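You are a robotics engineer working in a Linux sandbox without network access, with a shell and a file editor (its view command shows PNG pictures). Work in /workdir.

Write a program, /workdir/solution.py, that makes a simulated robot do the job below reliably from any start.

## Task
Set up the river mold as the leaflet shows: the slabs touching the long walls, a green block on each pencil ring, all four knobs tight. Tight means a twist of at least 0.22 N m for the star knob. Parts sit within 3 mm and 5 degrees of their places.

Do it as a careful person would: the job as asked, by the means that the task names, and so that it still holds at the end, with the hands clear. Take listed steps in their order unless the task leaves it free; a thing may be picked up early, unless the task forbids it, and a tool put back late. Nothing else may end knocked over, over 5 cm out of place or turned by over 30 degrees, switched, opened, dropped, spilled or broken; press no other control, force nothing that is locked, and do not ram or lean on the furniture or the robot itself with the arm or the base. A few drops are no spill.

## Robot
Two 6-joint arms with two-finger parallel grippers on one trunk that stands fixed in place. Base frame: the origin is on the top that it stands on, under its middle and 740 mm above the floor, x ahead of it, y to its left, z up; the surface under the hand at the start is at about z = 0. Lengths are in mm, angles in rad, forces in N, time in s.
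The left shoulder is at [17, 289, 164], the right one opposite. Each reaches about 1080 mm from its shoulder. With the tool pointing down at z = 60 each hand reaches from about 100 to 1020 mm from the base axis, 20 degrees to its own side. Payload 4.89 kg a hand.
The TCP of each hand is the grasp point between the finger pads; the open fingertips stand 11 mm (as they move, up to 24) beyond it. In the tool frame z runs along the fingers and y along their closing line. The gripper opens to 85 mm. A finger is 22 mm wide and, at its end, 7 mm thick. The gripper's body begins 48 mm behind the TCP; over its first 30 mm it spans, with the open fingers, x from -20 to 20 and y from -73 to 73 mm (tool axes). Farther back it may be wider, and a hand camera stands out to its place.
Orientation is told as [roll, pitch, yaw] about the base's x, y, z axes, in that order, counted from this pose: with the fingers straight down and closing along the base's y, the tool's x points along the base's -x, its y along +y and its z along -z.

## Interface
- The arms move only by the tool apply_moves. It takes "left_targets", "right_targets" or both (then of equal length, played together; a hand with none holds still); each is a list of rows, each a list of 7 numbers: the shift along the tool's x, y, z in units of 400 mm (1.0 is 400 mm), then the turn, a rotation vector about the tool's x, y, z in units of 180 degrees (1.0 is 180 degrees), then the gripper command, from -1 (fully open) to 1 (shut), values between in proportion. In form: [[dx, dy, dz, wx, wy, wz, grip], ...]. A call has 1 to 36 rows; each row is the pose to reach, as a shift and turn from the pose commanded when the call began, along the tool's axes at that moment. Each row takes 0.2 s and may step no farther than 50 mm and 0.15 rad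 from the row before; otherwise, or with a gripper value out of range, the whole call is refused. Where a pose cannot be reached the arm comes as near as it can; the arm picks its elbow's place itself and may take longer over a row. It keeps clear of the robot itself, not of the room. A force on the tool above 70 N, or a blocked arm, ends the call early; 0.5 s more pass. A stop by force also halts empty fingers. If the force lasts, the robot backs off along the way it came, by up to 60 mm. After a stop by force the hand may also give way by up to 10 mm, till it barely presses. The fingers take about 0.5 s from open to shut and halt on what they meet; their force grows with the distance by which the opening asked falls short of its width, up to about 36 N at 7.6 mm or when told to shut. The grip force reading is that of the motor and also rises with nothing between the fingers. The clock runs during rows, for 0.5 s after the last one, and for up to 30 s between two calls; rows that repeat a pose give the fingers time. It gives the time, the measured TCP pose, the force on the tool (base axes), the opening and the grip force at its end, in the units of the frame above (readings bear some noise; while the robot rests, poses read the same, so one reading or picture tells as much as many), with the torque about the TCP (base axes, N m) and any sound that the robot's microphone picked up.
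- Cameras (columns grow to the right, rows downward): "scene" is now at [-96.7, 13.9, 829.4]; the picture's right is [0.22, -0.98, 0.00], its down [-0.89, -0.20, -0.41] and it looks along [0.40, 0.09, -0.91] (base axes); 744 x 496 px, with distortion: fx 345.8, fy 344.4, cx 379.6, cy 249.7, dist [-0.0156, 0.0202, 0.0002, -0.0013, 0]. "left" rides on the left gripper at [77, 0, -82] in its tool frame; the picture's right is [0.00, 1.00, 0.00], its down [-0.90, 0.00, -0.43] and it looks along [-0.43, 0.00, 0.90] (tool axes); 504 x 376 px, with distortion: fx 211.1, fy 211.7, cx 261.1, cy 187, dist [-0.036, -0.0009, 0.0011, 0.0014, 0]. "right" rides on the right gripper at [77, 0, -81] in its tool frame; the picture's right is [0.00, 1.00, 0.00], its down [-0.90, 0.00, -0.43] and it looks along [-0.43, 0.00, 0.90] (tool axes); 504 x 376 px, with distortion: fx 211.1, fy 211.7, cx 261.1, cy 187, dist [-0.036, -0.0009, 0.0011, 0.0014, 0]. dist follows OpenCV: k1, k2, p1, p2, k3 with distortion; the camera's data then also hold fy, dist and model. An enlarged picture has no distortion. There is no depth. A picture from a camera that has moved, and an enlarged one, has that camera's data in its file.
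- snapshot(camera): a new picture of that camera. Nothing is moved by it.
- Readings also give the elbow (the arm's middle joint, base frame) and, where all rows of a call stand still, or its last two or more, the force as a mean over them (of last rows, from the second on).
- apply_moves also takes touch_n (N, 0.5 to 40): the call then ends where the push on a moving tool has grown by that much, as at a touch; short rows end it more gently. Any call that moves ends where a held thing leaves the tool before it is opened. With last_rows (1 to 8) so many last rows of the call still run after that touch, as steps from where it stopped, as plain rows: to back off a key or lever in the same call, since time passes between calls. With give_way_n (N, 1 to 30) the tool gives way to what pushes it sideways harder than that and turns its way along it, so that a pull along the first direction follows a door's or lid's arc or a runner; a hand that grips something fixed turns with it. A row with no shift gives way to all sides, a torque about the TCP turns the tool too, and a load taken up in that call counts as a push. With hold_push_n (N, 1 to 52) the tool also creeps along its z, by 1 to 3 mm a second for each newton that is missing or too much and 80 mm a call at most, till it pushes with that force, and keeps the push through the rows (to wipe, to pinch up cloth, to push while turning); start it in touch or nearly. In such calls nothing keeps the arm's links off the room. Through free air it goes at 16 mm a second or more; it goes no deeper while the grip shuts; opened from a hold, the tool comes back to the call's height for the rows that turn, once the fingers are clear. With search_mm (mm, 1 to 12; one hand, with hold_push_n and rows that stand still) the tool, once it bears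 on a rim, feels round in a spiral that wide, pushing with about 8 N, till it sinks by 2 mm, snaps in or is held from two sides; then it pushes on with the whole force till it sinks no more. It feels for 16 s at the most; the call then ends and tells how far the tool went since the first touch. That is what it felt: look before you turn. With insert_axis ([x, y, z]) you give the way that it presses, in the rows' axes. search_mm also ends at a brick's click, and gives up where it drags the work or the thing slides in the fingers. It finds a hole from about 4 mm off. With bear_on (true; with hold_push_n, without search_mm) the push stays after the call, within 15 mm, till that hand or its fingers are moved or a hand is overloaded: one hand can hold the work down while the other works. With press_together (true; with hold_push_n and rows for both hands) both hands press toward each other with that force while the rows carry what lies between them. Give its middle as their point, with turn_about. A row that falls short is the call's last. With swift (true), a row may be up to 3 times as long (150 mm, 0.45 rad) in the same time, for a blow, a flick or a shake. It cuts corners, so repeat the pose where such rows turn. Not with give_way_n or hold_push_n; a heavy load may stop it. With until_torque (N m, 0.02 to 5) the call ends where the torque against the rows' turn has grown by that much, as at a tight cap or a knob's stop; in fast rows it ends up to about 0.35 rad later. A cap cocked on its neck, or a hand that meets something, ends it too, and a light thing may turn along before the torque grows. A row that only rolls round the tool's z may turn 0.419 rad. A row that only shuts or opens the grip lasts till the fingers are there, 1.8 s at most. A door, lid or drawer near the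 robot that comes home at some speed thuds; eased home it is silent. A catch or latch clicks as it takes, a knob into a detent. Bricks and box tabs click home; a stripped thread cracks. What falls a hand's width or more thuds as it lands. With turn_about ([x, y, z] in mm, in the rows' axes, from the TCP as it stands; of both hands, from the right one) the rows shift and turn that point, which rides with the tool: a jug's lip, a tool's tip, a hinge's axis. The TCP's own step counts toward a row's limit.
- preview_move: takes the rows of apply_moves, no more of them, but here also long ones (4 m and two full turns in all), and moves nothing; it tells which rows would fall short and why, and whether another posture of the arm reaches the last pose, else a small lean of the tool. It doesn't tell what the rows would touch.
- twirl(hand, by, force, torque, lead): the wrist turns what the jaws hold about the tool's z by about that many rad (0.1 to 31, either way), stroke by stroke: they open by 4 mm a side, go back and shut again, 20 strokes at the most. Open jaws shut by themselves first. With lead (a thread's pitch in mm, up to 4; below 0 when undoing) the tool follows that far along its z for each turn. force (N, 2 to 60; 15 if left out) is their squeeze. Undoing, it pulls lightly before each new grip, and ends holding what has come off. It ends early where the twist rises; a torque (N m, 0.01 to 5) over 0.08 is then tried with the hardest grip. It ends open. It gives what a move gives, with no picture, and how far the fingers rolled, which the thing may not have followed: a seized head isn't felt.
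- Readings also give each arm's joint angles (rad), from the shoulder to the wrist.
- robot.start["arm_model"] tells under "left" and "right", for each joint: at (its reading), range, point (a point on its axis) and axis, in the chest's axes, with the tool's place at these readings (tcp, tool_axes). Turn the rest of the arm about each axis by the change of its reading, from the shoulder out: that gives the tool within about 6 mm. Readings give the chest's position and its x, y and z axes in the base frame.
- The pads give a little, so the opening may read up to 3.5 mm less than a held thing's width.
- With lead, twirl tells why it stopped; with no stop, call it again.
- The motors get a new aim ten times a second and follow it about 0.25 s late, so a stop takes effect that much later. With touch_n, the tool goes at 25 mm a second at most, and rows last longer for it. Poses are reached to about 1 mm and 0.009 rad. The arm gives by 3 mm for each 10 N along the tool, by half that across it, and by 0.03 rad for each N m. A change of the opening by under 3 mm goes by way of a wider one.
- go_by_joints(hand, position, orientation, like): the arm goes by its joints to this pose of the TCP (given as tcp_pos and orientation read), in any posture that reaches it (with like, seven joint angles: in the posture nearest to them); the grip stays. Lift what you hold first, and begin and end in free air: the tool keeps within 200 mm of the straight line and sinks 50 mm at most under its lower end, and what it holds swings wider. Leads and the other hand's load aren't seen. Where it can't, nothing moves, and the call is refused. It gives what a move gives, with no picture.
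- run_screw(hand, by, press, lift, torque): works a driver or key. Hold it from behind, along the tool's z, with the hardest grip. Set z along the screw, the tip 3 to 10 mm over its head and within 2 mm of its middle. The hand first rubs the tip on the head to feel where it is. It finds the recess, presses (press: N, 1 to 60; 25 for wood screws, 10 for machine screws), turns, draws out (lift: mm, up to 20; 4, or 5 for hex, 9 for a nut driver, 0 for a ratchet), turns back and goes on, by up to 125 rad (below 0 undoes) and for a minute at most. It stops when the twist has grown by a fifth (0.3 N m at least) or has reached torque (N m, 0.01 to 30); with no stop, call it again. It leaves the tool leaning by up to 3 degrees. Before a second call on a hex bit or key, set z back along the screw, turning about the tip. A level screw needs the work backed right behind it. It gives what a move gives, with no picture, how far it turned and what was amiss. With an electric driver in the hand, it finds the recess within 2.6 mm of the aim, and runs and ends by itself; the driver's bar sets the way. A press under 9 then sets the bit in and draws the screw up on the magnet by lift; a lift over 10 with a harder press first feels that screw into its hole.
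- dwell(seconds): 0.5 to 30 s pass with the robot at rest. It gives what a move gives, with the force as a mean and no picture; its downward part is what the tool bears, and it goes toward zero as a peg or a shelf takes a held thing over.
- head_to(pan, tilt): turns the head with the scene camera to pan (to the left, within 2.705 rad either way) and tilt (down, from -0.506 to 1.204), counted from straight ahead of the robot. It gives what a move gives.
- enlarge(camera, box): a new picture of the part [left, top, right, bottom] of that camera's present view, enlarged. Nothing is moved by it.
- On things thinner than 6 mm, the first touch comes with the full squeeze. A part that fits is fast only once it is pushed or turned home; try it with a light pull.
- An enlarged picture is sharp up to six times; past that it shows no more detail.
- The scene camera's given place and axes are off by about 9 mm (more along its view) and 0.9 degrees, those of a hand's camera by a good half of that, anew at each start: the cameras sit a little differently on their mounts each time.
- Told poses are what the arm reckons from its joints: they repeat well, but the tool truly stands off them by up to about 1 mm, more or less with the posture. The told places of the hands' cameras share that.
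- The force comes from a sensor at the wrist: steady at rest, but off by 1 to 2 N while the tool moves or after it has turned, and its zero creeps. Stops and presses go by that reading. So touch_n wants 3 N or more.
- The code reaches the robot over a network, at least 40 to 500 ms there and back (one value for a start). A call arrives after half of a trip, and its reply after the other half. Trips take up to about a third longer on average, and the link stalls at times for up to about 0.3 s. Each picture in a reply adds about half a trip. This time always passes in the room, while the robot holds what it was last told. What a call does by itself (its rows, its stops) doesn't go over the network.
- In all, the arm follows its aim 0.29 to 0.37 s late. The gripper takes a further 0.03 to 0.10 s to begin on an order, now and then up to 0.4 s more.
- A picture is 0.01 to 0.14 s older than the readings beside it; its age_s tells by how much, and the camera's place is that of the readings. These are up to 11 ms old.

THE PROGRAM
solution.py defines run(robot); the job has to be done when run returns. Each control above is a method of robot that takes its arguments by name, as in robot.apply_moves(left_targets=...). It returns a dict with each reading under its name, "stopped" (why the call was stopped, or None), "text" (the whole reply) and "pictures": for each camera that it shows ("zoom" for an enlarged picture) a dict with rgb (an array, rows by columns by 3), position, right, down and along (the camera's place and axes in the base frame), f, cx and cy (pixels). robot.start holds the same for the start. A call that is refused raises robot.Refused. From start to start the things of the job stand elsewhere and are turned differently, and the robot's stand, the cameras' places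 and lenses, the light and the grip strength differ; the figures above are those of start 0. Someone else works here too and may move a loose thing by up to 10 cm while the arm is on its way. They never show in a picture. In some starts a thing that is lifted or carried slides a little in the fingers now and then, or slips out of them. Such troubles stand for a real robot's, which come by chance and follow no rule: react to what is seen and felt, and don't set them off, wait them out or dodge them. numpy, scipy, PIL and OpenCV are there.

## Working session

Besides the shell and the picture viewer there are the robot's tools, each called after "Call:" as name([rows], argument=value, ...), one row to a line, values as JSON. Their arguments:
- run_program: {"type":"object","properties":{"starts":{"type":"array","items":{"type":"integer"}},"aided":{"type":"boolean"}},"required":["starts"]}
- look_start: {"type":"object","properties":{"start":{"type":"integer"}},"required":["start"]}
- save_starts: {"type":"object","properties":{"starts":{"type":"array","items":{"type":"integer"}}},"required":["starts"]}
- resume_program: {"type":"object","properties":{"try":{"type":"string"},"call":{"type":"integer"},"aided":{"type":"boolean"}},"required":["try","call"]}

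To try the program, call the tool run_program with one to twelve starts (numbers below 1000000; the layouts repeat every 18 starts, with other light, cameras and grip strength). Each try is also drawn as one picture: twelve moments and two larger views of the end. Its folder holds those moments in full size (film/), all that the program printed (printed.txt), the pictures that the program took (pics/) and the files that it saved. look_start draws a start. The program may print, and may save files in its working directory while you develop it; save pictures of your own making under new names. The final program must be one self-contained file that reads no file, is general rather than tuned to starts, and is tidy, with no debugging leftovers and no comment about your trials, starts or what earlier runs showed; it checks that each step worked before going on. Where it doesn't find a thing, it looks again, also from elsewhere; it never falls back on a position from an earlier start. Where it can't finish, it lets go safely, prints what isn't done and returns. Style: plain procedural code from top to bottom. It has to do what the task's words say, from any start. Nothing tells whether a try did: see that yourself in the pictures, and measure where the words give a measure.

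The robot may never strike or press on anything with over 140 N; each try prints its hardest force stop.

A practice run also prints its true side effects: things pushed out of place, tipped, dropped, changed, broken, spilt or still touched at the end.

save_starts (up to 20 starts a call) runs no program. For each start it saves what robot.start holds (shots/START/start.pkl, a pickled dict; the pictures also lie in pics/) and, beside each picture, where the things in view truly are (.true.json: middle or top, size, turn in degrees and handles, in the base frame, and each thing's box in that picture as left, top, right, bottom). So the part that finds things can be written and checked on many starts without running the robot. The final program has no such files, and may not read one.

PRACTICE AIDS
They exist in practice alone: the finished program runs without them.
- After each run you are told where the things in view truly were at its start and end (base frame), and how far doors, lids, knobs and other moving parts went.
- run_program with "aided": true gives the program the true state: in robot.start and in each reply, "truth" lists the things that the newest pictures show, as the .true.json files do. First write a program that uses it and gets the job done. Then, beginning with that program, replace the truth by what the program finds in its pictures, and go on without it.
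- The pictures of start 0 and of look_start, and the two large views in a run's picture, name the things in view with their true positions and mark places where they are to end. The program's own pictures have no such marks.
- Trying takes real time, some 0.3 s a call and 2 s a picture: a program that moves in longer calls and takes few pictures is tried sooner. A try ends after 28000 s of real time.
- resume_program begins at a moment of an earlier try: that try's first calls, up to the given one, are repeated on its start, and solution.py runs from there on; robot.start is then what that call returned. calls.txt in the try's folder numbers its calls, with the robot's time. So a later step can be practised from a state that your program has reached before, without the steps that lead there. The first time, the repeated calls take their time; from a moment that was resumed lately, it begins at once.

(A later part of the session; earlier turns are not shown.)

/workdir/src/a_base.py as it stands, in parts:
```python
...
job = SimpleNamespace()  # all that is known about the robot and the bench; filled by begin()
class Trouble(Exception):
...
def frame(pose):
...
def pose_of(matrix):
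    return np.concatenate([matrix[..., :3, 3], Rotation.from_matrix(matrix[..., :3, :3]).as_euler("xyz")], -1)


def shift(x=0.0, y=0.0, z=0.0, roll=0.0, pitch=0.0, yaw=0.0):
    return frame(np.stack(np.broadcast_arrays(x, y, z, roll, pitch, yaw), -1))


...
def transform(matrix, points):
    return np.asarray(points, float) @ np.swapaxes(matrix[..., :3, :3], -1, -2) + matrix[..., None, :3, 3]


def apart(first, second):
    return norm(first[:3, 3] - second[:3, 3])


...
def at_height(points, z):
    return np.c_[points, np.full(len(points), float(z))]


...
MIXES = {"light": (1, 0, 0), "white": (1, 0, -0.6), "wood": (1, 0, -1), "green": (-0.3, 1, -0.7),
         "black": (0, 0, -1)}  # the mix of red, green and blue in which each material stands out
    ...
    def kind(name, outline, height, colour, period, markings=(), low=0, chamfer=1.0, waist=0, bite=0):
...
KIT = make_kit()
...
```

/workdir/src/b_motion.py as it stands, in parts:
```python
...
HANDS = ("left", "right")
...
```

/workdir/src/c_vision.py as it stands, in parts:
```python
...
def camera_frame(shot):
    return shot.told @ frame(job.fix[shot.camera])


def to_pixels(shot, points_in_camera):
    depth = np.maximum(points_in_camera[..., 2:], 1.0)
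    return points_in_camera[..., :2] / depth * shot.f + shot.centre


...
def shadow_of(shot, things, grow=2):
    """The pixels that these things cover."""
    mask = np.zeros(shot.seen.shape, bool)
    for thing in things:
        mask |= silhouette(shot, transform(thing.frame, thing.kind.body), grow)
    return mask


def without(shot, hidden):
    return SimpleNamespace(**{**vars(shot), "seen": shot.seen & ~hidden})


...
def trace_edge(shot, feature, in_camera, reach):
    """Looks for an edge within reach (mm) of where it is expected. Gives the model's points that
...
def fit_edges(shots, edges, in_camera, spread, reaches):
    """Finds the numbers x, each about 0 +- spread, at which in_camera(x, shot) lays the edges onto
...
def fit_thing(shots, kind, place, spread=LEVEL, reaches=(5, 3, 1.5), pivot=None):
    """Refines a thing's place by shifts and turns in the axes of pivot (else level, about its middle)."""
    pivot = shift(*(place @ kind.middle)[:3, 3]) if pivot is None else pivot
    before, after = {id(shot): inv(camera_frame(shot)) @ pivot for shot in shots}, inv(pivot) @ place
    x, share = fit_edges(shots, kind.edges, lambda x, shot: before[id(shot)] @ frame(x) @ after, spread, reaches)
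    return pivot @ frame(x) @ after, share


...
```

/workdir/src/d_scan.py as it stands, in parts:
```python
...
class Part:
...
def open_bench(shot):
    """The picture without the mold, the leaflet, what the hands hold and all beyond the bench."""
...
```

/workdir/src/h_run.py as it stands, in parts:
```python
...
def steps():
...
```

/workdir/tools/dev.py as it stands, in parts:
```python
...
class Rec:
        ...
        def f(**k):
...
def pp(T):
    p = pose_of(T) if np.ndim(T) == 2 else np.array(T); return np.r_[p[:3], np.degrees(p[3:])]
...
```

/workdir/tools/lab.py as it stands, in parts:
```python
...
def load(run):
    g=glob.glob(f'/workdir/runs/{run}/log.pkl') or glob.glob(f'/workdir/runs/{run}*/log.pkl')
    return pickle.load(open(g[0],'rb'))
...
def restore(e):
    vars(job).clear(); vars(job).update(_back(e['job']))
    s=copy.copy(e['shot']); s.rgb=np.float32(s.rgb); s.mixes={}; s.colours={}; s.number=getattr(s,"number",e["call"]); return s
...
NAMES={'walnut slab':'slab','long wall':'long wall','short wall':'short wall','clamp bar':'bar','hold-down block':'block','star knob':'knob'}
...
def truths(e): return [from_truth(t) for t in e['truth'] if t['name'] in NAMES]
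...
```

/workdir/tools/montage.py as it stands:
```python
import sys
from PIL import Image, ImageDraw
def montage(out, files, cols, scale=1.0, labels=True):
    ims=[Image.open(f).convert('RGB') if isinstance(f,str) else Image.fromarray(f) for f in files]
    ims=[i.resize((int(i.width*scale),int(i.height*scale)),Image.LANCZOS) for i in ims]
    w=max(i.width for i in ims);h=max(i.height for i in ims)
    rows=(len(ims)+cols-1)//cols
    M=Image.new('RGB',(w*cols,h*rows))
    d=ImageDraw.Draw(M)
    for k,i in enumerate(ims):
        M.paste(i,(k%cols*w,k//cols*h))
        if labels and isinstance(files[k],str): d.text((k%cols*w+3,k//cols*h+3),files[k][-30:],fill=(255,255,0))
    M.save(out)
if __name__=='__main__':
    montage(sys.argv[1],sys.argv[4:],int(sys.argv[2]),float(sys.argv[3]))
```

```bash
cd /workdir && for f in runs/01[0-3]*/log.txt; do grep -n -B3 -A1 -E "left the tool|leaves" $f | sed 's/  */ /g' | cut -c1-230 | sed "s|^|${f:5:12} |"; done | head -60
```

```text
010_start15/ 20- down at 5.580909184632937 [0.2, -0.5, 0.8]
010_start15/ 21- [107 apply_moves t=190.3] left hand out of reach, approached as far as the arm can: row 4 (row 4: the arm would meet the robot's body; short by 7.0 mm and 0.0 rad)
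010_start15/ 22-slab [ 297. 317. 0. 0. 0. -180.] False width 0.0 [-1.7, -2.6, 10.0] 12.0
010_start15/ 23: [110 apply_moves t=193.5] stopped in row 2 (left hand): the held thing left the tool; the commanded pose is now the measured one
010_start15/ 24- held: expected [345.42 91.02 115.24] 90.31620202675056 [] 0.0
010_start2/l 7- [46 apply_moves t=92.2] stopped in row 4 (left hand): the force on the tool changed by as much as was asked; the commanded pose now lies on the row's line, as far along as the tool got
010_start2/l 8- down at -0.7024416432641161 [-0.4, 0.2, -2.0]
010_start2/l 9-long wall [514. 469. 0. 0. 0. 4.] True width 20.0 [0.4, 0.0, 0.0] 44.1
010_start2/l 10: [58 apply_moves t=110.0] heard: thud | stopped in row 8 (left hand): the held thing left the tool; the commanded pose is now the measured one
010_start2/l 11:TROUBLE long wall [514. 469. 0. 0. 0. 4.] the left hand stopped on its way: stopped in row 8 (left hand): the held thing left the tool; the commanded pose is now the measured one 0.0
010_start2/l 12-[{'name': 'long wall', 'centre': [423.0, 614.0, 22.0], 'size': [300.0, 20.0, 44.0], 'yaw': 172.0, 'tilt': 0, 'foot_top_z': [0.0, 44.0]}, {'name': 'long wall', 'centre': [514.0, 500.0, 10.0], 'size': [300.0, 20.0, 44.0], 'yaw': 
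012_start1/l 85- .82 t=164.6 r pick_up>set_gap [ 366. -125.3 47.8 0.2 0.1 16.9] F [0.4, -0.4, 0.5] T [0.06, 0.04, 0.03] w 12.2 
012_start1/l 86- .83 look#31 right pick_up>pick_up [-0.28 0.07 -0.2 0.14 0.09 -0.31]
012_start1/l 87- .84 t=166.6 r pick_up>pick_up [ 366.1 -125.3 80.2 0.2 0.1 17.4] F [-0.3, -0.2, -0.7] T [0.03, -0.05, -0.02] w 0.0 
012_start1/l 88: [85 t=167.7 r carry>travel [ 366.1 -125.3 80.5 0.2 0.1 17.4] F [0.2, 0.1, -0.1] T [-0.02, 0.01, 0.0] w 0.0 stopped in row 1 (right hand): the held thing left the tool; the commanded pose is now the measured one
012_start1/l 89:TROUBLE the right hand stopped on its way: stopped in row 1 (right hand): the held thing left the tool; the commanded pose is now the measured one
012_start1/l 90- .86 t=169.3 r [ 365.9 -125.3 130. 0.2 0.1 17.4] F [0.2, 0.0, -0.5] T [0.01, 0.02, -0.02] w 0.0 
012_start7/l 87- .85 t=171.0 l pick_up>set_gap [416.8 605.1 48.1 -0.2 -0.4 13. ] F [0.9, 0.5, 0.9] T [-0.13, 0.34, -0.02] w 20.0 
012_start7/l 88- .86 look#34 left pick_up>pick_up [ 0.47 0.16 0.84 -0.19 -0.42 0.32]
012_start7/l 89- .87 t=172.4 l pick_up>pick_up [417.1 604.6 79.2 0.4 0.4 12.5] F [0.1, 0.6, -3.2] T [-0.1, 0.01, 0.0] w 20.0 
012_start7/l 90: [88 t=174.6 l carry>travel [401.1 544.4 164.1 0.3 0.2 0.7] F [0.0, 0.9, 0.0] T [-0.07, -0.02, 0.01] w 0.0 stopped in row 8 (left hand): the held thing left the tool; the commanded pose is now the measured one
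012_start7/l 91:TROUBLE the left hand stopped on its way: stopped in row 8 (left hand): the held thing left the tool; the commanded pose is now the measured one
012_start7/l 92- .89 t=176.1 l [402.2 547.9 213.6 0.4 0.2 1.4] F [-0.1, 0.1, -1.0] T [0.0, -0.02, -0.02] w 0.0 
012_start7/l --
012_start7/l 101- .97 t=187.7 l pick_up>set_gap [414.7 604.3 47.9 -0.2 -0.2 13. ] F [0.3, -0.1, 0.2] T [0.06, -0.12, 0.0] w 20.0 
012_start7/l 102- .98 look#38 left pick_up>pick_up [ 0.51 -0.09 0.26 -0.3 -0.21 -0.04]
012_start7/l 103- .99 t=189.1 l pick_up>pick_up [414.1 604. 79.6 0.4 0.1 13. ] F [0.0, 0.1, -0.6] T [-0.01, 0.0, 0.0] w 0.0 
012_start7/l 104: [100 t=190.1 l carry>travel [414. 604. 79.6 0.3 0.2 13. ] F [0.1, -0.1, 0.0] T [0.01, 0.0, 0.01] w 0.0 stopped in row 2 (left hand): the held thing left the tool; the commanded pose is now the measured one
012_start7/l 105:TROUBLE the left hand stopped on its way: stopped in row 2 (left hand): the held thing left the tool; the commanded pose is now the measured one
012_start7/l 106- .101 t=191.6 l [413.9 603.8 129.6 0.3 0.2 13. ] F [0.3, 0.3, -0.8] T [-0.04, 0.04, -0.02] w 0.0 
013_start3/l 152- .145 t=257.3 l pick_up>pick_up [303.5 393. 25.9 0.2 8.5 8.5] F [-0.1, -0.5, -0.1] T [0.06, -0.01, -0.01] w 57.0 
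013_start3/l 153- .146 t=259.4 l pick_up>set_gap [302.7 392.7 26.1 0.1 8.8 8.5] F [-0.7, -0.5, -0.1] T [0.02, 0.02, 0.0] w 48.0 
013_start3/l 154- .147 look#57 left pick_up>pick_up [-0.24 0.12 0.43 0.05 0.09 0.33]
013_start3/l 155: [148 t=262.1 l pick_up>pick_up [305.5 393. 51.6 0.1 8.9 8. ] F [0.1, -0.2, -1.3] T [0.02, 0.05, -0.01] w 0.0 stopped in row 3 (left hand): the held thing left the tool; the commanded pose is now the measured one
013_start3/l 156:TROUBLE lifting the slab stopped: stopped in row 3 (left hand): the held thing left the tool; the commanded pose is now the measured one
013_start3/l 157- .149 t=263.7 l [305.4 392.6 101.7 0.1 8.9 8. ] F [0.1, -0.1, -0.2] T [0.0, 0.02, -0.01] w 0.0 
```

```bash
cd /workdir && cat > tmp/v3.py <<'E'
from lab import *
for r in sorted(glob.glob('runs/01[23]_*')):
    L=load(r[5:]); out=[]
    for k,e in enumerate(L):
        if e['by'][-1:]==['carry'] and (k+1==len(L) or L[k+1]['by'][-1:]!=['carry']):
            s=restore(e); h=s.camera; p=job.load[h]
            F=frame(job.aim[h])@p.held; c=(F@p.kind.middle)[:3,3]
            T=[t for t in e['truth'] if NAMES.get(t['name'])==p.kind.name]
            if not T: out.append(f'{k}:{p.kind.name[:5]} none'); continue
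            t=min(T,key=lambda t:norm(np.array(t['centre'])-c)); d=F[:3,:3].T@(np.array(t['centre'])-c)
            out.append(f"{k}:{p.kind.name[:5]}"+(f" {d.round(1)} tilt {t['tilt']}" if norm(d)>2.2 or t['tilt'] else ''))
    print(r[5:],' | '.join(out))
E
./py tmp/v3.py
```

```text
012_start0 32:long  | 37:long  | 44:short [-2.2  0.8  0.4] tilt 0 | 50:short [-2.4  1.3  0.2] tilt 0 | 55:slab | 65:slab
012_start1 20:long  | 27:long  | 37:short | 52:slab | 60:slab
012_start15 19:long  | 25:long  | 31:short | 38:short [ 2.5 -0.2  0.3] tilt 0
012_start7 30:long  | 46:long  | 53:short [ 1.9  0.3 -4.2] tilt 1 | 58:short | 64:slab | 71:slab
013_start12 22:long  | 29:long  | 35:short | 42:short
013_start15 29:long  | 36:long  [ 0.   0.4 -0.6] tilt 1 | 43:short [-2.9 -0.2  0.5] tilt 0 | 48:short [1.8 0.2 0.6] tilt 1 | 55:slab [-0.6  1.  -3.6] tilt 9 | 65:slab | 76:block [-2.2 -0.6  0.1] tilt 0 | 82:block | 89:block [-2.6 -0.7 -0.2] tilt 0 | 96:block [-1.  -1.9  1.3] tilt 1 | 102:bar [-2.  -0.5  0.8] tilt 0 | 109:bar [ 1.7  0.  -3.8] tilt 0 | 115:knob [-1.4 -1.7  0.4] tilt 0 | 122:knob [-1.5  1.   1.1] tilt 1 | 131:knob [-2.5 -0.6  0.5] tilt 2 | 139:knob [-1.1 -1.9  0.4] tilt 0
013_start16 19:long  [1.8 0.4 0.3] tilt 1 | 26:long  | 32:short | 38:short | 45:slab [0.4 0.1 0.4] tilt 1 | 55:slab [-2.3  0.5  0.6] tilt 0 | 65:block | 71:block [-0.3  0.4  0.1] tilt 1 | 78:block | 83:block [-1.3  0.5 -0.3] tilt 1 | 90:bar | 95:bar | 101:knob [-0.5  1.7  0.5] tilt 2 | 108:knob | 117:knob [-0.8  0.2  0.6] tilt 1 | 125:knob
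013_start3 24:long  [-1.5  0.4  0.7] tilt 1 | 30:long  | 36:short | 42:short | 49:slab | 64:slab | 75:block [ 0.1 -0.6  0.1] tilt 1 | 80:block | 85:block [-1.  -0.9  0.1] tilt 1 | 99:block | 105:bar [-0.3 -0.7 -3.7] tilt 0 | 112:bar [0.4 0.8 0.1] tilt 1 | 117:knob [-0.4 -0.   4.9] tilt 0 | 125:knob | 133:knob [0.2 0.4 1. ] tilt 2 | 141:knob [-0.3  0.1  0.4] tilt 2
013_start8 22:long  | 29:long  [ 4.7  1.  -4.1] tilt 2 | 36:short | 42:short | 48:slab | 58:slab | 67:block | 74:block | 79:block | 86:block | 91:bar [-1.1  0.6 -0. ] tilt 1 | 96:bar | 101:knob [0.6 0.9 0.3] tilt 2 | 109:knob [-0.7 -0.2  0.2] tilt 1 | 116:knob [-0.4 -0.6 -0.3] tilt 1 | 124:knob [-0.8 -0.4 -0.3] tilt 1
013_start9 25:long  | 31:long  | 36:short | 41:short
```

```bash
cd /workdir && cat > tmp/v4.py <<'E'
from lab import *
rows=[]
for r in sorted(glob.glob('runs/01[23]_*')):
    L=load(r[5:])
    s=restore(L[-1]); P=job.plate
    cs=np.array([t['centre'] for e in L[-6:] for t in e['truth'] if t['name'] in('long wall',) and abs(t['centre'][2]-40)<1.5 ])
    ws=[cs[cs[:,0]<368].mean(0),cs[cs[:,0]>368].mean(0)]
    ends={}
    for e in L:
        for t in e['truth']:
            if t['name'] in('star knob','clamp bar','long wall','short wall'):
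                q=transform(inv(P),[t['centre']])[0]
                for n,T in steps():
                    w=(T@KIT[n].middle)[:3,3]-(0,0,7.5*(n=='knob'))
                    if n==NAMES[t['name']] and norm((q-w)[:2])<5 and abs(q[2]-w[2])<1.5: ends.setdefault(tuple(w[:2]),[]).append(t['centre'][:2])
    A=np.array(list(ends)); B=np.array([np.mean(v,0) for v in ends.values()])
    x=least_squares(lambda x:np.r_[(transform(shift(x[0],x[1],yaw=x[2]),at_height(A,0))[:,:2]-B).ravel(),(x[2]-pose_of(P)[5])*150],pose_of(P)[[0,1,5]]).x
    TP=shift(x[0],x[1],yaw=x[2]); print(r,len(A),'true plate',pp(TP)[[0,1,5]],'right',pp(job.plate_for['right'])[[0,1,5]],'left',pp(job.plate_for['left'])[[0,1,5]], pp(job.fix['right']),pp(job.fix['left']))
    ST=list(steps())
    for k,e in enumerate(L):
        if e['by'][-1:]==['carry'] and (k+1==len(L) or L[k+1]['by'][-1:]!=['carry']):
            s=restore(e); h=s.camera; p=job.load[h]
            F=frame(job.aim[h])@p.held; c=(F@p.kind.middle)[:3,3]
            t=min([t for t in e['truth'] if NAMES.get(t['name'])==p.kind.name],key=lambda t:norm(np.array(t['centre'])-c))
            s2=without(s,shadow_of(s,[Part(p.kind,F)],4))
            PF,share=fit_thing([s2],KIT['plate'],job.plate_for[h],(2,2,.5,.001,.001,.002),(4,2,1.5))
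            R=shift(yaw=job.aim[h][5])[:3,:3].T@TP[:3,:3]
            true=transform(inv(TP),[t['centre']])[0]
            d0=R@(true-transform(inv(job.plate_for[h]),[c])[0]); d1=R@(true-transform(inv(PF),[c])[0])
            print('  ',k,h[0],p.kind.name.ljust(10),pp(job.aim[h])[4:].round(),'plain',d0.round(1),'refit',d1.round(1),round(share,2))
            if abs(d0[2])<2: rows.append(np.r_[d0,d1])
rows=np.array(rows); print(rows.mean(0),rows.std(0))
E
./py tmp/v4.py | cut -c1-210
```

```text
runs/012_start0 4 true plate [367.58  90.39  89.78] right [369.43  89.03  89.8 ] left [367.44  90.82  89.99] [ 2.76  1.73  3.46  0.24 -0.32  0.85] [ 5.56  3.51 -0.11  0.11 -0.24 -0.16]
   32 l long wall  [  0. -90.] plain [-0.4  0.2 -0.3] refit [-0.2  0.9 -0.3] 0.99
   37 l long wall  [ -0. -90.] plain [ 0.1  0.3 -0.8] refit [ 0.1  0.3 -0.8] 0.0
   44 r short wall [-0. -0.] plain [-0.4 -0.5  0.4] refit [-0.4  0.3  0.6] 0.66
   50 r short wall [-0. -0.] plain [-0.5 -0.1  0.2] refit [0.1 0.3 0.2] 0.67
   55 l slab       [  0. -90.] plain [-1.  -0.3  0.8] refit [-1.  -0.3  0.8] 0.0
   65 l slab       [ -0. -90.] plain [-1.4 -0.3  0.6] refit [-1.4 -0.3  0.6] 0.0
runs/012_start1 3 true plate [368.11  90.    90.06] right [368.34  88.82  89.86] left [367.65  90.91  90.1 ] [-0.53  5.19  0.65  0.32 -0.79  0.26] [-3.1  -2.25 10.66  0.16 -0.04  0.31]
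   20 l long wall  [ 0. 90.] plain [-0.6  0.9 -0.2] refit [-0.7  0.4 -0.2] 0.97
   27 l long wall  [ -0. -90.] plain [-0.4 -1.   0.8] refit [-0.4 -1.   0.8] 0.0
   37 r short wall [-0. -0.] plain [-0.2 -0.5  0.4] refit [-0.1  0.2  0.6] 0.67
   52 l slab       [ 0. 90.] plain [-0.7 -0.5  0.4] refit [-0.7 -0.5  0.4] 0.0
   60 l slab       [ 0. 90.] plain [-1.1  0.7  0. ] refit [-1.1  0.7  0. ] 0.0
runs/012_start15 4 true plate [367.75  90.67  89.96] right [369.41  90.46  89.83] left [367.4   91.19  90.29] [ 1.94  0.37 12.43 -0.11  0.06  0.05] [ 3.63 -2.14  1.51  0.33  0.1  -0.1 ]
   19 l long wall  [  0. -90.] plain [-1.3 -0.3  0.3] refit [-1.2  0.   0.3] 0.95
   25 l long wall  [ -0. -90.] plain [-0.6  0.3  0.1] refit [-0.6  0.3  0.1] 0.0
   31 r short wall [ 0. -0.] plain [-0.1 -0.1 -0.1] refit [-0.2  0.4 -0.1] 0.64
   38 r short wall [ 0. -0.] plain [-1.2 -0.   0.3] refit [-0.5 -0.4  0.3] 0.62
runs/012_start7 4 true plate [367.87  90.15  89.87] right [368.49  90.56  89.71] left [367.49  90.03  90.12] [ 0.42 -4.49  2.15  0.14 -0.13 -0.23] [ 2.2  -2.94  6.42  0.21 -0.01  0.35]
   30 l long wall  [ -0. -90.] plain [-0.9 -0.3 -0.5] refit [-0.2  0.2 -0.4] 0.97
   46 l long wall  [ -0. -90.] plain [-0.7 -0.5 -0.1] refit [-0.7 -0.5 -0.1] 0.0
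   53 r short wall [-0. -1.] plain [-0.9  0.2 -4.2] refit [-1.2  1.2 -4. ] 0.65
   58 r short wall [17. -0.] plain [-1.4 -0.4 -0.7] refit [ 0.1 -0.2 -0.7] 0.68
   64 l slab       [  0. -90.] plain [-0.3  0.2  0.3] refit [-0.3  0.2  0.3] 0.0
   71 l slab       [ 0. 90.] plain [-1.4  0.1  0.2] refit [-1.4  0.1  0.2] 0.0
runs/013_start12 3 true plate [367.9   90.67  89.88] right [366.75  89.29  89.71] left [367.46  90.87  89.94] [ 1.14  3.64  8.22  0.11 -0.63  0.39] [-1.34 -4.32 -2.1   0.25  0.04  0.11]
   22 l long wall  [ -0. -90.] plain [-0.7  0.1 -0.2] refit [-0.1  0.2 -0.2] 0.96
   29 l long wall  [ -0. -90.] plain [-0.9 -0.2 -0.5] refit [-0.9 -0.2 -0.5] 0.0
   35 r short wall [-0. -0.] plain [-0.5 -0.4  0.6] refit [-0.4  0.5  0.6] 0.64
   42 r short wall [ 0. -0.] plain [-1.9 -0.4 -0.6] refit [-0.2  0.1 -0.6] 0.68
runs/013_start15 10 true plate [368.1  90.2  90.1] right [369.45  90.49  89.81] left [367.36  91.18  90.26] [ 2.09  0.36 12.44 -0.11  0.03  0.06] [ 3.69 -2.12  1.52  0.33  0.09 -0.08]
   29 l long wall  [  0. -90.] plain [-1.7 -0.7 -0.1] refit [-1.5 -0.3 -0.1] 0.97
   36 l long wall  [ -0. -90.] plain [-0.8 -1.1 -0.6] refit [-0.8 -1.1 -0.6] 0.0
   43 r short wall [-0. -0.] plain [-0.9  0.1  0.5] refit [-0.9  0.7  0.5] 0.64
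   48 r short wall [-0. -0.] plain [-1.2  0.1  0.6] refit [-0.6 -0.2  0.6] 0.61
   55 l slab       [  9. -90.] plain [-1.7  0.2 -3.6] refit [-1.7  0.2 -3.6] 0.0
   65 l slab       [  9. -90.] plain [-0.6 -0.8  1.2] refit [-0.1 -0.4  1.2] 0.33
   76 r block      [ 0. -2.] plain [-0.5  0.   0.1] refit [-1.9 -0.1  0.1] 0.3
   82 r block      [ 8. -2.] plain [-0.1  0.5  0.6] refit [-2.1  3.   0.5] 0.57
   89 r block      [ 0. -2.] plain [-1.7  0.6 -0.2] refit [-3.   0.7 -0.2] 0.42
   96 r block      [17. -2.] plain [-1.2 -0.1  1.3] refit [-0.1 -2.1  1.4] 0.66
   102 r bar        [-0. -0.] plain [-0.3 -0.2  0.8] refit [-0.3  0.5  0.8] 0.57
   109 r bar        [0. 0.] plain [-0.6  0.3 -3.8] refit [-0.3  0.3 -3.8] 0.57
   115 r knob       [-0.  1.] plain [-0.3 -0.2  0.4] refit [-0.9  0.4  0.4] 0.55
   122 r knob       [ 0. -2.] plain [0.2 0.9 1.1] refit [0.4 1.2 1.1] 0.41
   131 r knob       [0. 2.] plain [-1.  -1.   0.6] refit [-0.5 -0.8  0.5] 0.59
   139 r knob       [35.  1.] plain [-0.9 -1.4  0.5] refit [-0.4 -1.4  0.4] 0.32
runs/013_start16 10 true plate [367.78  90.25  90.08] right [368.18  89.44  90.03] left [367.32  91.43  90.1 ] [-2.38  1.39 -5.53  0.42  0.18  0.13] [ 1.77  0.71 -5.19  0.33  0.14 -0.78]
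   19 l long wall  [ 0. 90.] plain [-0.6  0.1  0.3] refit [ 0.2 -0.3  0.3] 0.95
   26 l long wall  [-0. 90.] plain [-0.8  0.5  0.1] refit [-0.8  0.5  0.1] 0.0
   32 r short wall [-0. -0.] plain [-0.4 -0.3  0.1] refit [0.2 0.5 0.2] 0.69
   38 r short wall [-0.  0.] plain [-0.2 -0.1  0.1] refit [0.1 0.  0.1] 0.66
   45 l slab       [  0. -90.] plain [-0.8 -0.4  0.4] refit [-0.8 -0.4  0.4] 0.0
   55 l slab       [ 0. 90.] plain [-1.1  0.9  0.6] refit [-1.1  0.9  0.6] 0.0
   65 r block      [-0. -2.] plain [-0.5  0.4 -0. ] refit [-2.3  0.6 -0. ] 0.36
   71 r block      [-0. -2.] plain [ 0.2 -0.4  0.1] refit [-0.   2.9  0.2] 0.35
   78 r block      [17. -2.] plain [-0.7  0.6  0.8] refit [-0.9  1.7  0.8] 0.69
   83 r block      [18. -1.] plain [ 0.2  0.5 -0.3] refit [ 0.9  1.9 -0.4] 0.34
   90 r bar        [ 0. -0.] plain [-0.5  0.5 -0.2] refit [ 0.2  0.7 -0.3] 0.59
   95 r bar        [-0. -0.] plain [-0.7 -0.2  0.6] refit [-0.3  3.1  0.5] 0.54
   101 r knob       [ 0. -2.] plain [-0.1  0.9  0.5] refit [0.3 1.  0.5] 0.5
   108 r knob       [0. 3.] plain [-0.8 -0.9 -0.1] refit [-1.   0.1 -0.1] 0.42
   117 r knob       [18.  2.] plain [-0.5 -1.   0.6] refit [-1.7 -0.6  0.5] 0.71
   125 r knob       [17. -2.] plain [-0.6  0.6  0.1] refit [ 0.3  1.  -0.1] 0.4
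runs/013_start3 10 true plate [367.99  90.1   90.1 ] right [368.03  90.79  89.99] left [367.65  89.98  90.11] [ 1.17 -0.8   4.37  0.45 -0.06  0.54] [-6.21 -3.53  2.02  0.34 -0.34 -0.03]
   24 l long wall  [  0. -90.] plain [-1.4  0.   0.7] refit [-1.4  0.2  0.7] 0.96
   30 l long wall  [ 0. 90.] plain [-0.5 -0.5 -0.1] refit [-0.5 -0.5 -0.1] 0.0
   36 r short wall [0. 0.] plain [-0.8 -0.3 -0. ] refit [-0.4  0.2  0.1] 0.7
   42 r short wall [-0.  0.] plain [-0.4  0.2  0.1] refit [-0.1  0.5  0.1] 0.66
   49 l slab       [  0. -90.] plain [-1.3  0.2  0.6] refit [-1.3  0.2  0.6] 0.0
   64 l slab       [  8. -90.] plain [-1.4 -0.1  1.2] refit [-0.9 -0.5  1.1] 0.32
   75 r block      [ 0. -2.] plain [0.2 0.1 0.1] refit [-1.4  0.3  0.1] 0.36
   80 r block      [ 0. -2.] plain [-0.5 -0.5  0.4] refit [-0.5 -0.4  0.4] 0.0
   85 r block      [ 9. -1.] plain [-1.1 -0.1  0.1] refit [-1.8 -1.8  0.2] 0.55
   99 r block      [25. -2.] plain [-0.6  0.   0.1] refit [-1.1  0.7  0.1] 0.43
   105 r bar        [ 0. -0.] plain [-0.1 -0.  -3.7] refit [-0.   0.2 -3.6] 0.57
   112 r bar        [43.  0.] plain [-0.5 -0.2  0.1] refit [-0.6 -0.1  0. ] 0.28
   117 r knob       [-0. -2.] plain [-0.2  0.8  4.9] refit [0.1 0.9 4.9] 0.55
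   125 r knob       [ 0. -1.] plain [-1.   0.2  0.4] refit [-0.2  0.4  0.4] 0.42
   133 r knob       [ 0. -1.] plain [-0.3  1.2  1. ] refit [-0.1  1.5  0.8] 0.61
   141 r knob       [ 9. -2.] plain [-0.4  0.6  0.5] refit [0.  2.2 0.4] 0.45
runs/013_start8 10 true plate [367.78  90.25  89.94] right [368.06  89.79  89.87] left [368.74  90.81  90.21] [-1.05  0.35 10.08 -0.23 -0.22  0.3 ] [-2.55  4.23  2.23 -0.12 -0.14 -0.67]
   22 l long wall  [ 0. 90.] plain [-0.3  0.2  0.3] refit [-0.4 -0.2  0.3] 0.95
   29 l long wall  [ 0. 90.] plain [ 4.9  0.1 -4.1] refit [ 4.9  0.1 -4.1] 0.0
   36 r short wall [ 0. -0.] plain [ 0.2  0.1 -0.1] refit [0.5 0.4 0. ] 0.69
   42 r short wall [-0. -0.] plain [-1.  -0.2  0.4] refit [-0.2 -0.2  0.4] 0.68
   48 l slab       [ -0. -90.] plain [-1.1  0.3  0.3] refit [-1.1  0.3  0.3] 0.0
   58 l slab       [ 9. 90.] plain [-0.6  0.1  0.9] refit [-0.6  0.1  0.9] 0.0
   67 r block      [ 0. -2.] plain [ 0.5 -0.2 -0.4] refit [-0.7 -0.2 -0.4] 0.29
   74 r block      [ 8. -2.] plain [0.7 0.3 0.4] refit [0.1 0.1 0.4] 0.1
   79 r block      [17. -2.] plain [-0.2 -0.4  0.3] refit [-0.3 -2.   0.4] 0.72
   86 r block      [34. -2.] plain [ 0.1 -0.2  0.2] refit [-0.2  0.6  0.1] 0.28
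   91 r bar        [-0. -0.] plain [-0.8  0.2 -0. ] refit [-0.3  1.5  0. ] 0.54
   96 r bar        [ 0. -0.] plain [-0.2 -0.3 -0.2] refit [ 0.4  0.2 -0.3] 0.6
   101 r knob       [ 0. -1.] plain [0.  0.7 0.3] refit [0.2 1.1 0.3] 0.54
   109 r knob       [0. 2.] plain [-0.2 -1.1  0.2] refit [-0.1  1.1  0.3] 0.42
   116 r knob       [-0.  2.] plain [ 0.  -1.1 -0.3] refit [ 0.6 -0.4 -0.3] 0.6
   124 r knob       [9. 2.] plain [-0.4 -1.3 -0.3] refit [-0.6 -0.7 -0.3] 0.4
runs/013_start9 3 true plate [368.12  90.5   90.15] right [367.61  89.9   89.61] left [368.16  90.78  90.  ] [-0.52  1.35  6.24  0.11  0.02  0.6 ] [ 1.17 -2.66  9.71  0.08 -0.05 -0.18]
   25 l long wall  [ -0. -90.] plain [-0.6 -0.   0.2] refit [-0.4  0.   0.2] 0.95
   31 l long wall  [-0. 90.] plain [-0.6  0.2  0. ] refit [-0.6  0.2  0. ] 0.0
   36 r short wall [ 0. -0.] plain [-1.1 -0.4 -0.1] refit [-1.1  0.2 -0.2] 0.7
   41 r short wall [17. -1.] plain [-2.7  0.2 -0.1] refit [-1.   0.2 -0.1] 0.69
[-0.64 -0.08  0.22 -0.55  0.24  0.22] [0.55 0.53 0.43 0.67 0.9  0.43]
```

```bash
cd /workdir && cat > tmp/v5.py <<'E'
from lab import *
R={}
for r in sorted(glob.glob('runs/01[23]_*')):
    L=load(r[5:]); prev=None
    for k,e in enumerate(L):
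        by=e['by'][-1:] 
        if by==['pick_up']:
            s=restore(e); h=s.camera; tag='shut' if job.gap[h]==0 else 'pre'
            p=min(job.loose,key=lambda p:norm(p.frame[:2,3]-job.aim[h][:2]))
            jobs=[(tag,e)]
            if L[k-1]['by'][-1:]==['view']: jobs.append(('view',L[k-1]))
            for tag,e2 in jobs:
                s=restore(e2); T=[t for t in truths(e2) if t.kind is p.kind]
                t=min(T,key=lambda t:apart(t.frame,p.frame))
                if apart(t.frame,p.frame)>6: continue
                s2=without(open_bench(s),shadow_of(s,[q for q in job.loose if apart(q.frame,p.frame)>10]))
                F,share=fit_thing([s2],p.kind,p.frame)
                G,share=fit_thing([s2],p.kind,p.frame,(8,8,8,.001,.001,.3))
                d=shift(yaw=job.aim[h][5])[:3,:3].T@(t.frame-F)[:3,3]
                R.setdefault((p.kind.name,tag),[]).append(np.r_[d[:2],G[2,3]])
for k in sorted(R): print(k,len(R[k]),np.mean(R[k],0),np.std(R[k],0))
E
./py tmp/v5.py
```

```text
('bar', 'pre') 8 [-1.   -0.62  0.1 ] [0.75 0.52 0.24]
('bar', 'shut') 8 [-1.09 -0.45  0.15] [0.72 0.58 0.17]
('bar', 'view') 8 [-0.77 -0.3  -0.21] [0.78 0.53 0.5 ]
('block', 'pre') 17 [-0.84 -0.42 -2.22] [0.82 0.66 0.8 ]
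('block', 'shut') 16 [-1.03 -0.4  -1.4 ] [0.98 0.77 1.3 ]
('block', 'view') 17 [-0.83 -0.31 -3.77] [0.72 0.68 1.3 ]
('knob', 'pre') 16 [-0.72 -0.34  1.88] [0.61 0.78 0.33]
('knob', 'shut') 16 [-1.07 -0.34  1.95] [0.8  0.67 0.34]
('knob', 'view') 16 [-0.74 -0.2   4.21] [0.63 0.87 1.39]
('long wall', 'pre') 22 [-0.55 -0.46  0.19] [0.4  0.39 0.18]
('long wall', 'shut') 22 [-0.78 -0.35  0.33] [0.51 0.38 0.2 ]
('long wall', 'view') 22 [-0.22 -0.34  0.16] [0.42 0.5  0.34]
('short wall', 'pre') 20 [-0.97 -0.3  -0.23] [0.56 0.81 0.42]
('short wall', 'shut') 20 [-1.05 -0.25  0.03] [0.62 0.76 0.53]
('short wall', 'view') 20 [-0.83 -0.12 -0.14] [0.67 0.77 1.19]
('slab', 'pre') 16 [-0.49 -0.22 -0.31] [0.31 0.38 0.22]
('slab', 'shut') 16 [-0.6  -0.21 -0.17] [0.44 0.34 0.29]
('slab', 'view') 17 [-0.32  0.   -0.84] [0.34 0.44 0.27]
```

```bash
cd /workdir && cat > tmp/v6.py <<'E'
from lab import *
# free plate size per calibration
out=[]
for r in sorted(glob.glob('runs/01[23]_*')):
    L=load(r[5:])
    for h in HANDS:
        es=[e for e in L if e['by'][-1:]==['calibrate'] and e['shot'].camera==h]
        shots=[restore(e) for e in es]; restore(L[-1]); P=job.plate_for[h]; fx=job.fix[h]
        tr=[(s,trace_edge(s,KIT['plate'].edges[0],inv(camera_frame(s))@P,2)) for s in shots]
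        def res(x,mask):
            x=x*mask; o=[]
            for s,(pts,px,n,c) in tr:
                q=pts*(1+x[9]/327.2,1+x[10]/217.3,1)
                o.append((((to_pixels(s,transform(inv(s.told@frame(fx+x[:6]))@P@shift(x[6],x[7],yaw=x[8]),q))-px)*n).sum(1)+x[11])[c])
            return np.r_[np.concatenate(o),x*1e-3]
        a=least_squares(res,np.zeros(12),args=(np.r_[np.ones(11),0],),loss='soft_l1',f_scale=.5)
        b=least_squares(res,np.zeros(12),args=(np.r_[np.ones(9),0,0,0],),loss='soft_l1',f_scale=.5)
        print(r[5:],h,pp(fx),'free',pp(a.x[:6]),a.x[9:11],np.median(abs(a.fun)).round(2),np.median(abs(b.fun)).round(2)); out.append(np.r_[pp(fx),pp(a.x[:6]),a.x[9:]])
print(np.mean(out,0),np.std(out,0))
E
./py tmp/v6.py; cat start0/pics/000_right.json | head -50 | tr -d '\n '
```

```text
012_start0 left [ 5.56  3.51 -0.11  0.11 -0.24 -0.16] free [ 0.17  0.18 -0.97  0.02 -0.02  0.05] [0.96 1.2 ] 0.12 0.15
012_start0 right [ 2.76  1.73  3.46  0.24 -0.32  0.85] free [ 0.22  0.03  0.16  0.01 -0.05  0.07] [-0.43  0.19] 0.11 0.13
012_start1 left [-3.1  -2.25 10.66  0.16 -0.04  0.31] free [ 0.13  0.01  0.01  0.   -0.02  0.06] [-0.17  0.24] 0.11 0.12
012_start1 right [-0.53  5.19  0.65  0.32 -0.79  0.26] free [ 0.16 -0.05 -0.12 -0.01 -0.04 -0.02] [-0.24  0.6 ] 0.13 0.21
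012_start15 left [ 3.63 -2.14  1.51  0.33  0.1  -0.1 ] free [ 0.03 -0.07 -0.44 -0.01  0.    0.  ] [0.31 0.74] 0.09 0.16
012_start15 right [ 1.94  0.37 12.43 -0.11  0.06  0.05] free [ 0.   -0.03 -0.23 -0.01  0.   -0.04] [0.17 0.42] 0.09 0.11
012_start7 left [ 2.2  -2.94  6.42  0.21 -0.01  0.35] free [ 0.11  0.02 -0.19  0.   -0.02  0.07] [0.07 0.4 ] 0.12 0.11
012_start7 right [ 0.42 -4.49  2.15  0.14 -0.13 -0.23] free [ 0.16  0.07 -1.41  0.01 -0.03 -0.07] [1.55 1.5 ] 0.1 0.15
013_start12 left [-1.34 -4.32 -2.1   0.25  0.04  0.11] free [-0.05  0.06 -0.04  0.01  0.01  0.02] [-0.19  0.41] 0.1 0.14
013_start12 right [ 1.14  3.64  8.22  0.11 -0.63  0.39] free [ 0.28  0.26 -1.12  0.03 -0.05 -0.  ] [1.22 1.28] 0.13 0.15
013_start15 left [ 3.69 -2.12  1.52  0.33  0.09 -0.08] free [ 0.06 -0.05 -0.53 -0.01 -0.    0.02] [0.41 0.83] 0.1 0.17
013_start15 right [ 2.09  0.36 12.44 -0.11  0.03  0.06] free [ 0.01 -0.02 -0.49 -0.01 -0.   -0.04] [0.5  0.64] 0.09 0.1
013_start16 left [ 1.77  0.71 -5.19  0.33  0.14 -0.78] free [-0.1   0.05 -0.64  0.01  0.03 -0.08] [0.44 0.94] 0.14 0.17
013_start16 right [-2.38  1.39 -5.53  0.42  0.18  0.13] free [-0.16  0.04 -0.24  0.01  0.03 -0.09] [0.01 0.57] 0.12 0.15
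013_start3 left [-6.21 -3.53  2.02  0.34 -0.34 -0.03] free [ 0.23 -0.12 -0.47 -0.02 -0.03  0.05] [0.29 0.81] 0.12 0.18
013_start3 right [ 1.17 -0.8   4.37  0.45 -0.06  0.54] free [-0.29  0.04 -0.96  0.    0.03  0.03] [1.05 1.26] 0.1 0.17
013_start8 left [-2.55  4.23  2.23 -0.12 -0.14 -0.67] free [ 0.16 -0.11  0.46 -0.02 -0.02 -0.02] [-0.87  0.05] 0.12 0.17
013_start8 right [-1.05  0.35 10.08 -0.23 -0.22  0.3 ] free [-0.09 -0.13  0.15 -0.02  0.02 -0.06] [-0.54  0.3 ] 0.1 0.18
013_start9 left [ 1.17 -2.66  9.71  0.08 -0.05 -0.18] free [ 0.04 -0.03 -0.84 -0.01 -0.    0.02] [0.93 0.99] 0.07 0.12
013_start9 right [-0.52  1.35  6.24  0.11  0.02  0.6 ] free [-0.24 -0.04  0.55  0.01  0.06 -0.14] [-1.25 -0.08] 0.15 0.17
[ 0.49 -0.12  4.06  0.17 -0.12  0.09  0.04  0.01 -0.37 -0.   -0.01 -0.01  0.21  0.66  0.  ] [2.69 2.82 5.24 0.19 0.25 0.39 0.15 0.09 0.51 0.01 0.03 0.06 0.69 0.43 0.  ]
{"position":[246.8,-348.7,380.2],"right":[-0.0001,1.0,-0.0004],"down":[0.9027,0.0002,0.4303],"along":[0.4303,-0.0003,-0.9027],"f":211.1,"cx":261.1,"cy":187.0,"fy":211.7,"dist":[-0.036,-0.0009,0.0011,0.0014,0],"model":"radial","age_s":0.038}
```

```bash
cd /workdir && cat > tmp/v7.py <<'E'
from lab import *
def in_hand(shot,kind,held,reaches):
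    hand=frame(job.aim[shot.camera])
    edges=[SimpleNamespace(**{**vars(f),'look':'changes'}) if f.mix==MIXES['white'] or kind.name in('bar','slab') and f is kind.edges[0] else f for f in kind.edges]
    cam=inv(camera_frame(shot))@hand@shift(z=-12); after=shift(z=12)@held
    x,share=fit_edges([shot],edges,lambda x,_:cam@frame(x)@after,(3,.5,4,.005,.08 if not kind.round else .05,.005),reaches)
    return x,share
for r in sorted(glob.glob('runs/01[23]_*')):
    L=load(r[5:]); print(r)
    for k,e in enumerate(L):
        if e['by'][-1:]==['pick_up']: e0=e
        if e['by'][-1:]==['carry'] and (k+1==len(L) or L[k+1]['by'][-1:]!=['carry']):
            s=restore(e); h=s.camera; p=job.load[h]; out=[]
            for ee,re in ((e0,(3,2,1.5)),(e,(8,6,4,3,2,1.5))):
                s=restore(ee); H=frame(job.aim[h]); c=(H@p.held@p.kind.middle)[:3,3]
                t=min([t for t in ee['truth'] if NAMES.get(t['name'])==p.kind.name],key=lambda t:norm(np.array(t['centre'])-c))
                out.append((*in_hand(s,p.kind,p.held,re),H[:3,:3].T@(t['centre']-c),t['tilt']))
            d=pp(out[1][0]-out[0][0]); tr=out[1][2]-out[0][2]
            print('  ',k,p.kind.name.ljust(10),'shut',pp(out[0][0])[[0,2,4]].round(1),'diff',d[[0,2,4]].round(1),round(out[0][1],2),round(out[1][1],2),*(('TRUE',tr.round(1),out[1][3]) if norm(tr)>1.8 else ()))
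E
./py tmp/v7.py | sort -k2,3 -s | grep -v runs | sed 's/  */ /g' | awk '{printf "%s%s", $0, (NR%2? "   |  ":"\n")}'
```

```text
 102 bar shut [-0.1 0.3 0.1] diff [-0.1 -0.2 -0.1] 1.0 0.95   |   109 bar shut [-0. 0.1 0.2] diff [ 0. -3.7 -0.1] 1.0 0.94 TRUE [ 0.7 -0.7 -3.9] 0
 90 bar shut [ 0.2 0.1 -0. ] diff [-0.1 -0.2 -0.2] 0.96 0.88   |   95 bar shut [ 0.3 0.3 -0. ] diff [-0.2 -0.3 -0.3] 0.94 0.85
 105 bar shut [0.2 0.2 0.1] diff [-0.2 -3.6 -0.2] 1.0 0.97 TRUE [ 0.6 0. -3.6] 0   |   112 bar shut [ 0.1 -0. 0.1] diff [-0.5 0.9 -0.4] 0.97 0.99
 91 bar shut [-0. 0.1 0. ] diff [ 1.8 -0.6 0.2] 1.0 0.92   |   96 bar shut [-0.1 0. 0.1] diff [ 1.7 -0.7 0.1] 1.0 0.94
 76 block shut [ 0.1 -0.6 -0.3] diff [-0.2 0.1 0.1] 1.0 0.95   |   82 block shut [ 0.5 -0.5 -0.5] diff [-0.2 0.1 0.1] 1.0 1.0
 89 block shut [ 0.3 -0.8 -0.3] diff [-0. -0.4 0.4] 0.98 1.0   |   96 block shut [ 0.5 -0.4 -0.3] diff [-0.3 0.2 0.1] 1.0 1.0
 65 block shut [ 1. -1.1 -0.3] diff [-0.4 0.3 0.1] 1.0 0.98   |   71 block shut [ 0.1 0.5 -0.1] diff [ 1.2 -1.5 -0.4] 0.47 1.0
 78 block shut [ 0.5 -1.2 -0.7] diff [-0.5 0.4 0.3] 1.0 1.0   |   83 block shut [ 0.9 -1. -0.9] diff [-0.3 0.1 0.2] 0.98 1.0
 75 block shut [ 0.3 0.1 -0.1] diff [ 0.6 -0.7 -0.1] 0.48 0.93   |   80 block shut [ 0.7 -0.8 -0.3] diff [-0.4 0.4 0.1] 1.0 1.0
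 85 block shut [ 0.4 -0.3 -0.3] diff [-0.4 0.3 0.1] 1.0 0.98   |   99 block shut [ 0.3 -0.1 -0.1] diff [ 0.3 -0.8 -0.3] 0.81 0.95
 67 block shut [ 1.3 -1.1 -0.3] diff [-0.4 0.4 0.1] 1.0 0.96   |   74 block shut [ 1.1 -0.8 -0.7] diff [-0.5 0.6 0.3] 1.0 0.98
 79 block shut [ 0.3 -0.6 -0.3] diff [-0.3 0.3 0.1] 1.0 1.0   |   86 block shut [ 0.6 -1.1 0.1] diff [-0.1 -0. -0.1] 1.0 1.0
 115 knob shut [-1.2 1.6 0.2] diff [ 0.7 -0.7 -0.1] 0.92 0.82   |   122 knob shut [-0.5 1.2 -0.3] diff [-0.3 0.3 0.2] 0.74 0.8
 131 knob shut [-1. 1.7 0.1] diff [ 0.4 -0.5 -0.1] 0.96 0.82   |   139 knob shut [-0.4 1.3 0.6] diff [-0.7 0.8 -0.5] 0.87 1.0
 101 knob shut [-0.5 0.7 -0.1] diff [ 0.3 -0.3 0.1] 0.52 0.47   |   108 knob shut [-1.2 1.4 -0.2] diff [ 0.3 -0.3 0.3] 0.95 0.88
 117 knob shut [-0.9 1.1 0.6] diff [ 0.1 -0.1 -0.4] 0.85 0.85   |   125 knob shut [-0.1 0. -0. ] diff [-0.5 0.1 0.1] 0.4 0.47
 117 knob shut [-0.4 0.5 -0.1] diff [ 1.6 2.7 -0.2] 0.55 0.43 TRUE [ 0.5 -0.5 4.4] 0   |   125 knob shut [-0.4 0.4 -0.2] diff [-0.2 0.3 -0. ] 0.53 0.46
 133 knob shut [-0.4 1.1 -0.2] diff [ 0.8 -0.5 0.1] 0.57 0.48   |   141 knob shut [-0.7 0.5 -0. ] diff [ 0.1 -0.2 0.1] 0.48 0.46
 101 knob shut [-0.3 1. -0.1] diff [ 0.4 -0.3 0.1] 0.57 0.51   |   109 knob shut [-1.2 1.7 -0. ] diff [-0. -0.1 0.1] 0.89 0.84
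 116 knob shut [-1.2 1.8 0.1] diff [ 0.6 -0.6 -0.2] 0.92 0.81   |   124 knob shut [-1. 1.2 0.1] diff [ 0.2 -0.2 0.1] 0.9 0.82
 32 long wall shut [ 0.4 0.1 -0.1] diff [-0.6 0.7 0.3] 1.0 0.75   |   37 long wall shut [ 0.1 -0.1 -0.1] diff [-0.3 0.1 -0. ] 0.96 0.7
 20 long wall shut [-0.1 0.4 0.1] diff [-0.3 2.3 1.3] 0.87 0.73   |   27 long wall shut [-0. 0.8 0.1] diff [-0.7 1.3 0.8] 0.86 0.78
 19 long wall shut [0.2 0.3 0.1] diff [-0.8 1.4 0.8] 0.91 0.62   |   25 long wall shut [-0. 0.2 -0.1] diff [-0.4 0.3 0.1] 0.95 0.76
 30 long wall shut [ 0.3 0.1 -0. ] diff [-0.4 0.7 0.4] 0.89 0.7   |   46 long wall shut [-0.1 0. 0.1] diff [-0.1 0.1 -0.1] 0.9 0.73
 22 long wall shut [0.3 0.3 0.2] diff [-0.5 0.4 -0. ] 0.88 0.76   |   29 long wall shut [0.2 0.2 0.1] diff [-0.8 1.3 0.7] 0.88 0.85
 29 long wall shut [ 0. -0. 0.1] diff [-0.7 0.9 0.4] 0.9 0.74   |   36 long wall shut [ 0.2 0.1 -0.1] diff [-0.2 0.2 0.1] 0.96 0.81
 19 long wall shut [ 0.2 0.4 -0. ] diff [0.2 0.4 0.4] 1.0 0.9   |   26 long wall shut [-0.4 0.4 -0. ] diff [ 0.3 -0.3 -0.2] 1.0 0.92
 24 long wall shut [ 0.2 0.3 -0. ] diff [-0.3 0. -0. ] 0.87 0.74   |   30 long wall shut [0.2 0.2 0. ] diff [ 0.3 -0.2 -0.3] 0.91 0.77
 22 long wall shut [ 0. 0.4 -0.2] diff [-0.1 1.4 0.9] 0.95 0.85   |   29 long wall shut [ 0.2 0.2 -0.2] diff [ 5.3 -3.6 1. ] 0.95 0.79 TRUE [ 5.9 1.1 -3.9] 2
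 25 long wall shut [0.1 0.4 0.1] diff [-0.2 0.4 0.3] 0.86 0.77   |   31 long wall shut [0.1 0.5 0. ] diff [ 0.4 -0.7 -1. ] 0.87 0.72
 44 short wall shut [0. 0.4 0.4] diff [ 0.4 -1.7 -1.5] 0.92 0.46 TRUE [-2.1 -0.4 0.3] 0   |   50 short wall shut [-0.4 0.3 0.2] diff [ 0.4 -1.7 -1.3] 0.9 0.3 TRUE [-2.1 -0.4 0.1] 0
 37 short wall shut [ 0.3 -0.5 0.6] diff [ 0. 0.1 -1.1] 1.0 0.56   |   31 short wall shut [0.2 0.5 0.5] diff [-0.4 -3.7 -2.9] 0.97 0.91
 38 short wall shut [0.2 1. 0.3] diff [-0.5 -3.3 -2.8] 1.0 0.94   |   53 short wall shut [0.2 0.3 0.1] diff [-0.1 -1.2 2.3] 1.0 0.57 TRUE [-0.6 0.6 -4.2] 1
 58 short wall shut [ 0.2 -0.4 -0.6] diff [-0.1 1. 0.7] 1.0 0.62   |   35 short wall shut [0.1 0.5 0.5] diff [-0.1 -1.1 -1.1] 0.95 0.33
 42 short wall shut [0.2 0.3 0.4] diff [-0. -1.2 -1. ] 0.94 0.51   |   43 short wall shut [-0.1 0.4 0.5] diff [-0.5 -3.6 -2.9] 0.97 0.93
 48 short wall shut [0.4 1.1 0.3] diff [-0.5 -3.3 -2.8] 1.0 0.94   |   32 short wall shut [0.4 0. 0.1] diff [-0.1 0. 0. ] 1.0 0.55
 38 short wall shut [ 0.4 -0.2 0.1] diff [0.1 0.5 0.4] 1.0 0.54   |   36 short wall shut [0. 0.6 0.3] diff [ 0. -1.3 -1.6] 0.97 0.53
 42 short wall shut [0.1 0.9 0.3] diff [-0.1 -3.6 -2.8] 1.0 0.98   |   36 short wall shut [0.4 0.6 0.3] diff [-0.1 -0.7 -0.4] 1.0 0.45
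 42 short wall shut [0.1 0.5 0.3] diff [ 0.1 0.2 -1.8] 1.0 0.51   |   36 short wall shut [-0.1 0.5 0.5] diff [ 0. -0.8 -0.5] 0.99 0.46
 41 short wall shut [0.2 0.3 0.6] diff [-0.2 -0.4 -0.6] 1.0 0.51   |   55 slab shut [ 0. 0.3 -0.1] diff [-0. -0.2 -0.2] 0.96 0.97
 65 slab shut [-0.2 -0. -0.2] diff [ 0.1 -0.2 -0.1] 1.0 0.97   |   52 slab shut [-0.3 0.1 -0.1] diff [ 0.1 -0.2 -0. ] 1.0 1.0
 60 slab shut [-0.5 0.5 0. ] diff [ 0.1 -0.5 -0.3] 0.98 0.88   |   64 slab shut [-0.3 0.6 0. ] diff [-0. -0.2 -0.2] 0.97 0.98
 71 slab shut [-0.3 0.2 0. ] diff [ 0. -0.3 -0.3] 0.97 0.88   |   55 slab shut [-0.1 0.1 -0.1] diff [-2.2 0.8 -9.4] 1.0 0.98 TRUE [ 0.3 1.2 -4. ] 9
 65 slab shut [-0. 0.3 -0.1] diff [-0.1 -0.1 -0. ] 1.0 1.0   |   45 slab shut [-0.2 0.4 -0. ] diff [-0. -0.3 -0.2] 0.97 0.97
 55 slab shut [-0.3 0.4 -0.1] diff [ 0.1 -0.4 -0.6] 0.98 0.91   |   49 slab shut [-0.2 0.2 -0. ] diff [-0. -0.3 -0.1] 1.0 0.96
 64 slab shut [-0.3 -0.3 0. ] diff [-1.1 -0.6 2.4] 1.0 0.46   |   48 slab shut [-0.3 0.4 -0.1] diff [-0. -0.2 -0.3] 1.0 1.0
 58 slab shut [-0.5 0.5 -0.2] diff [-0.1 -0.3 -0.4] 1.0 0.96   |  
```

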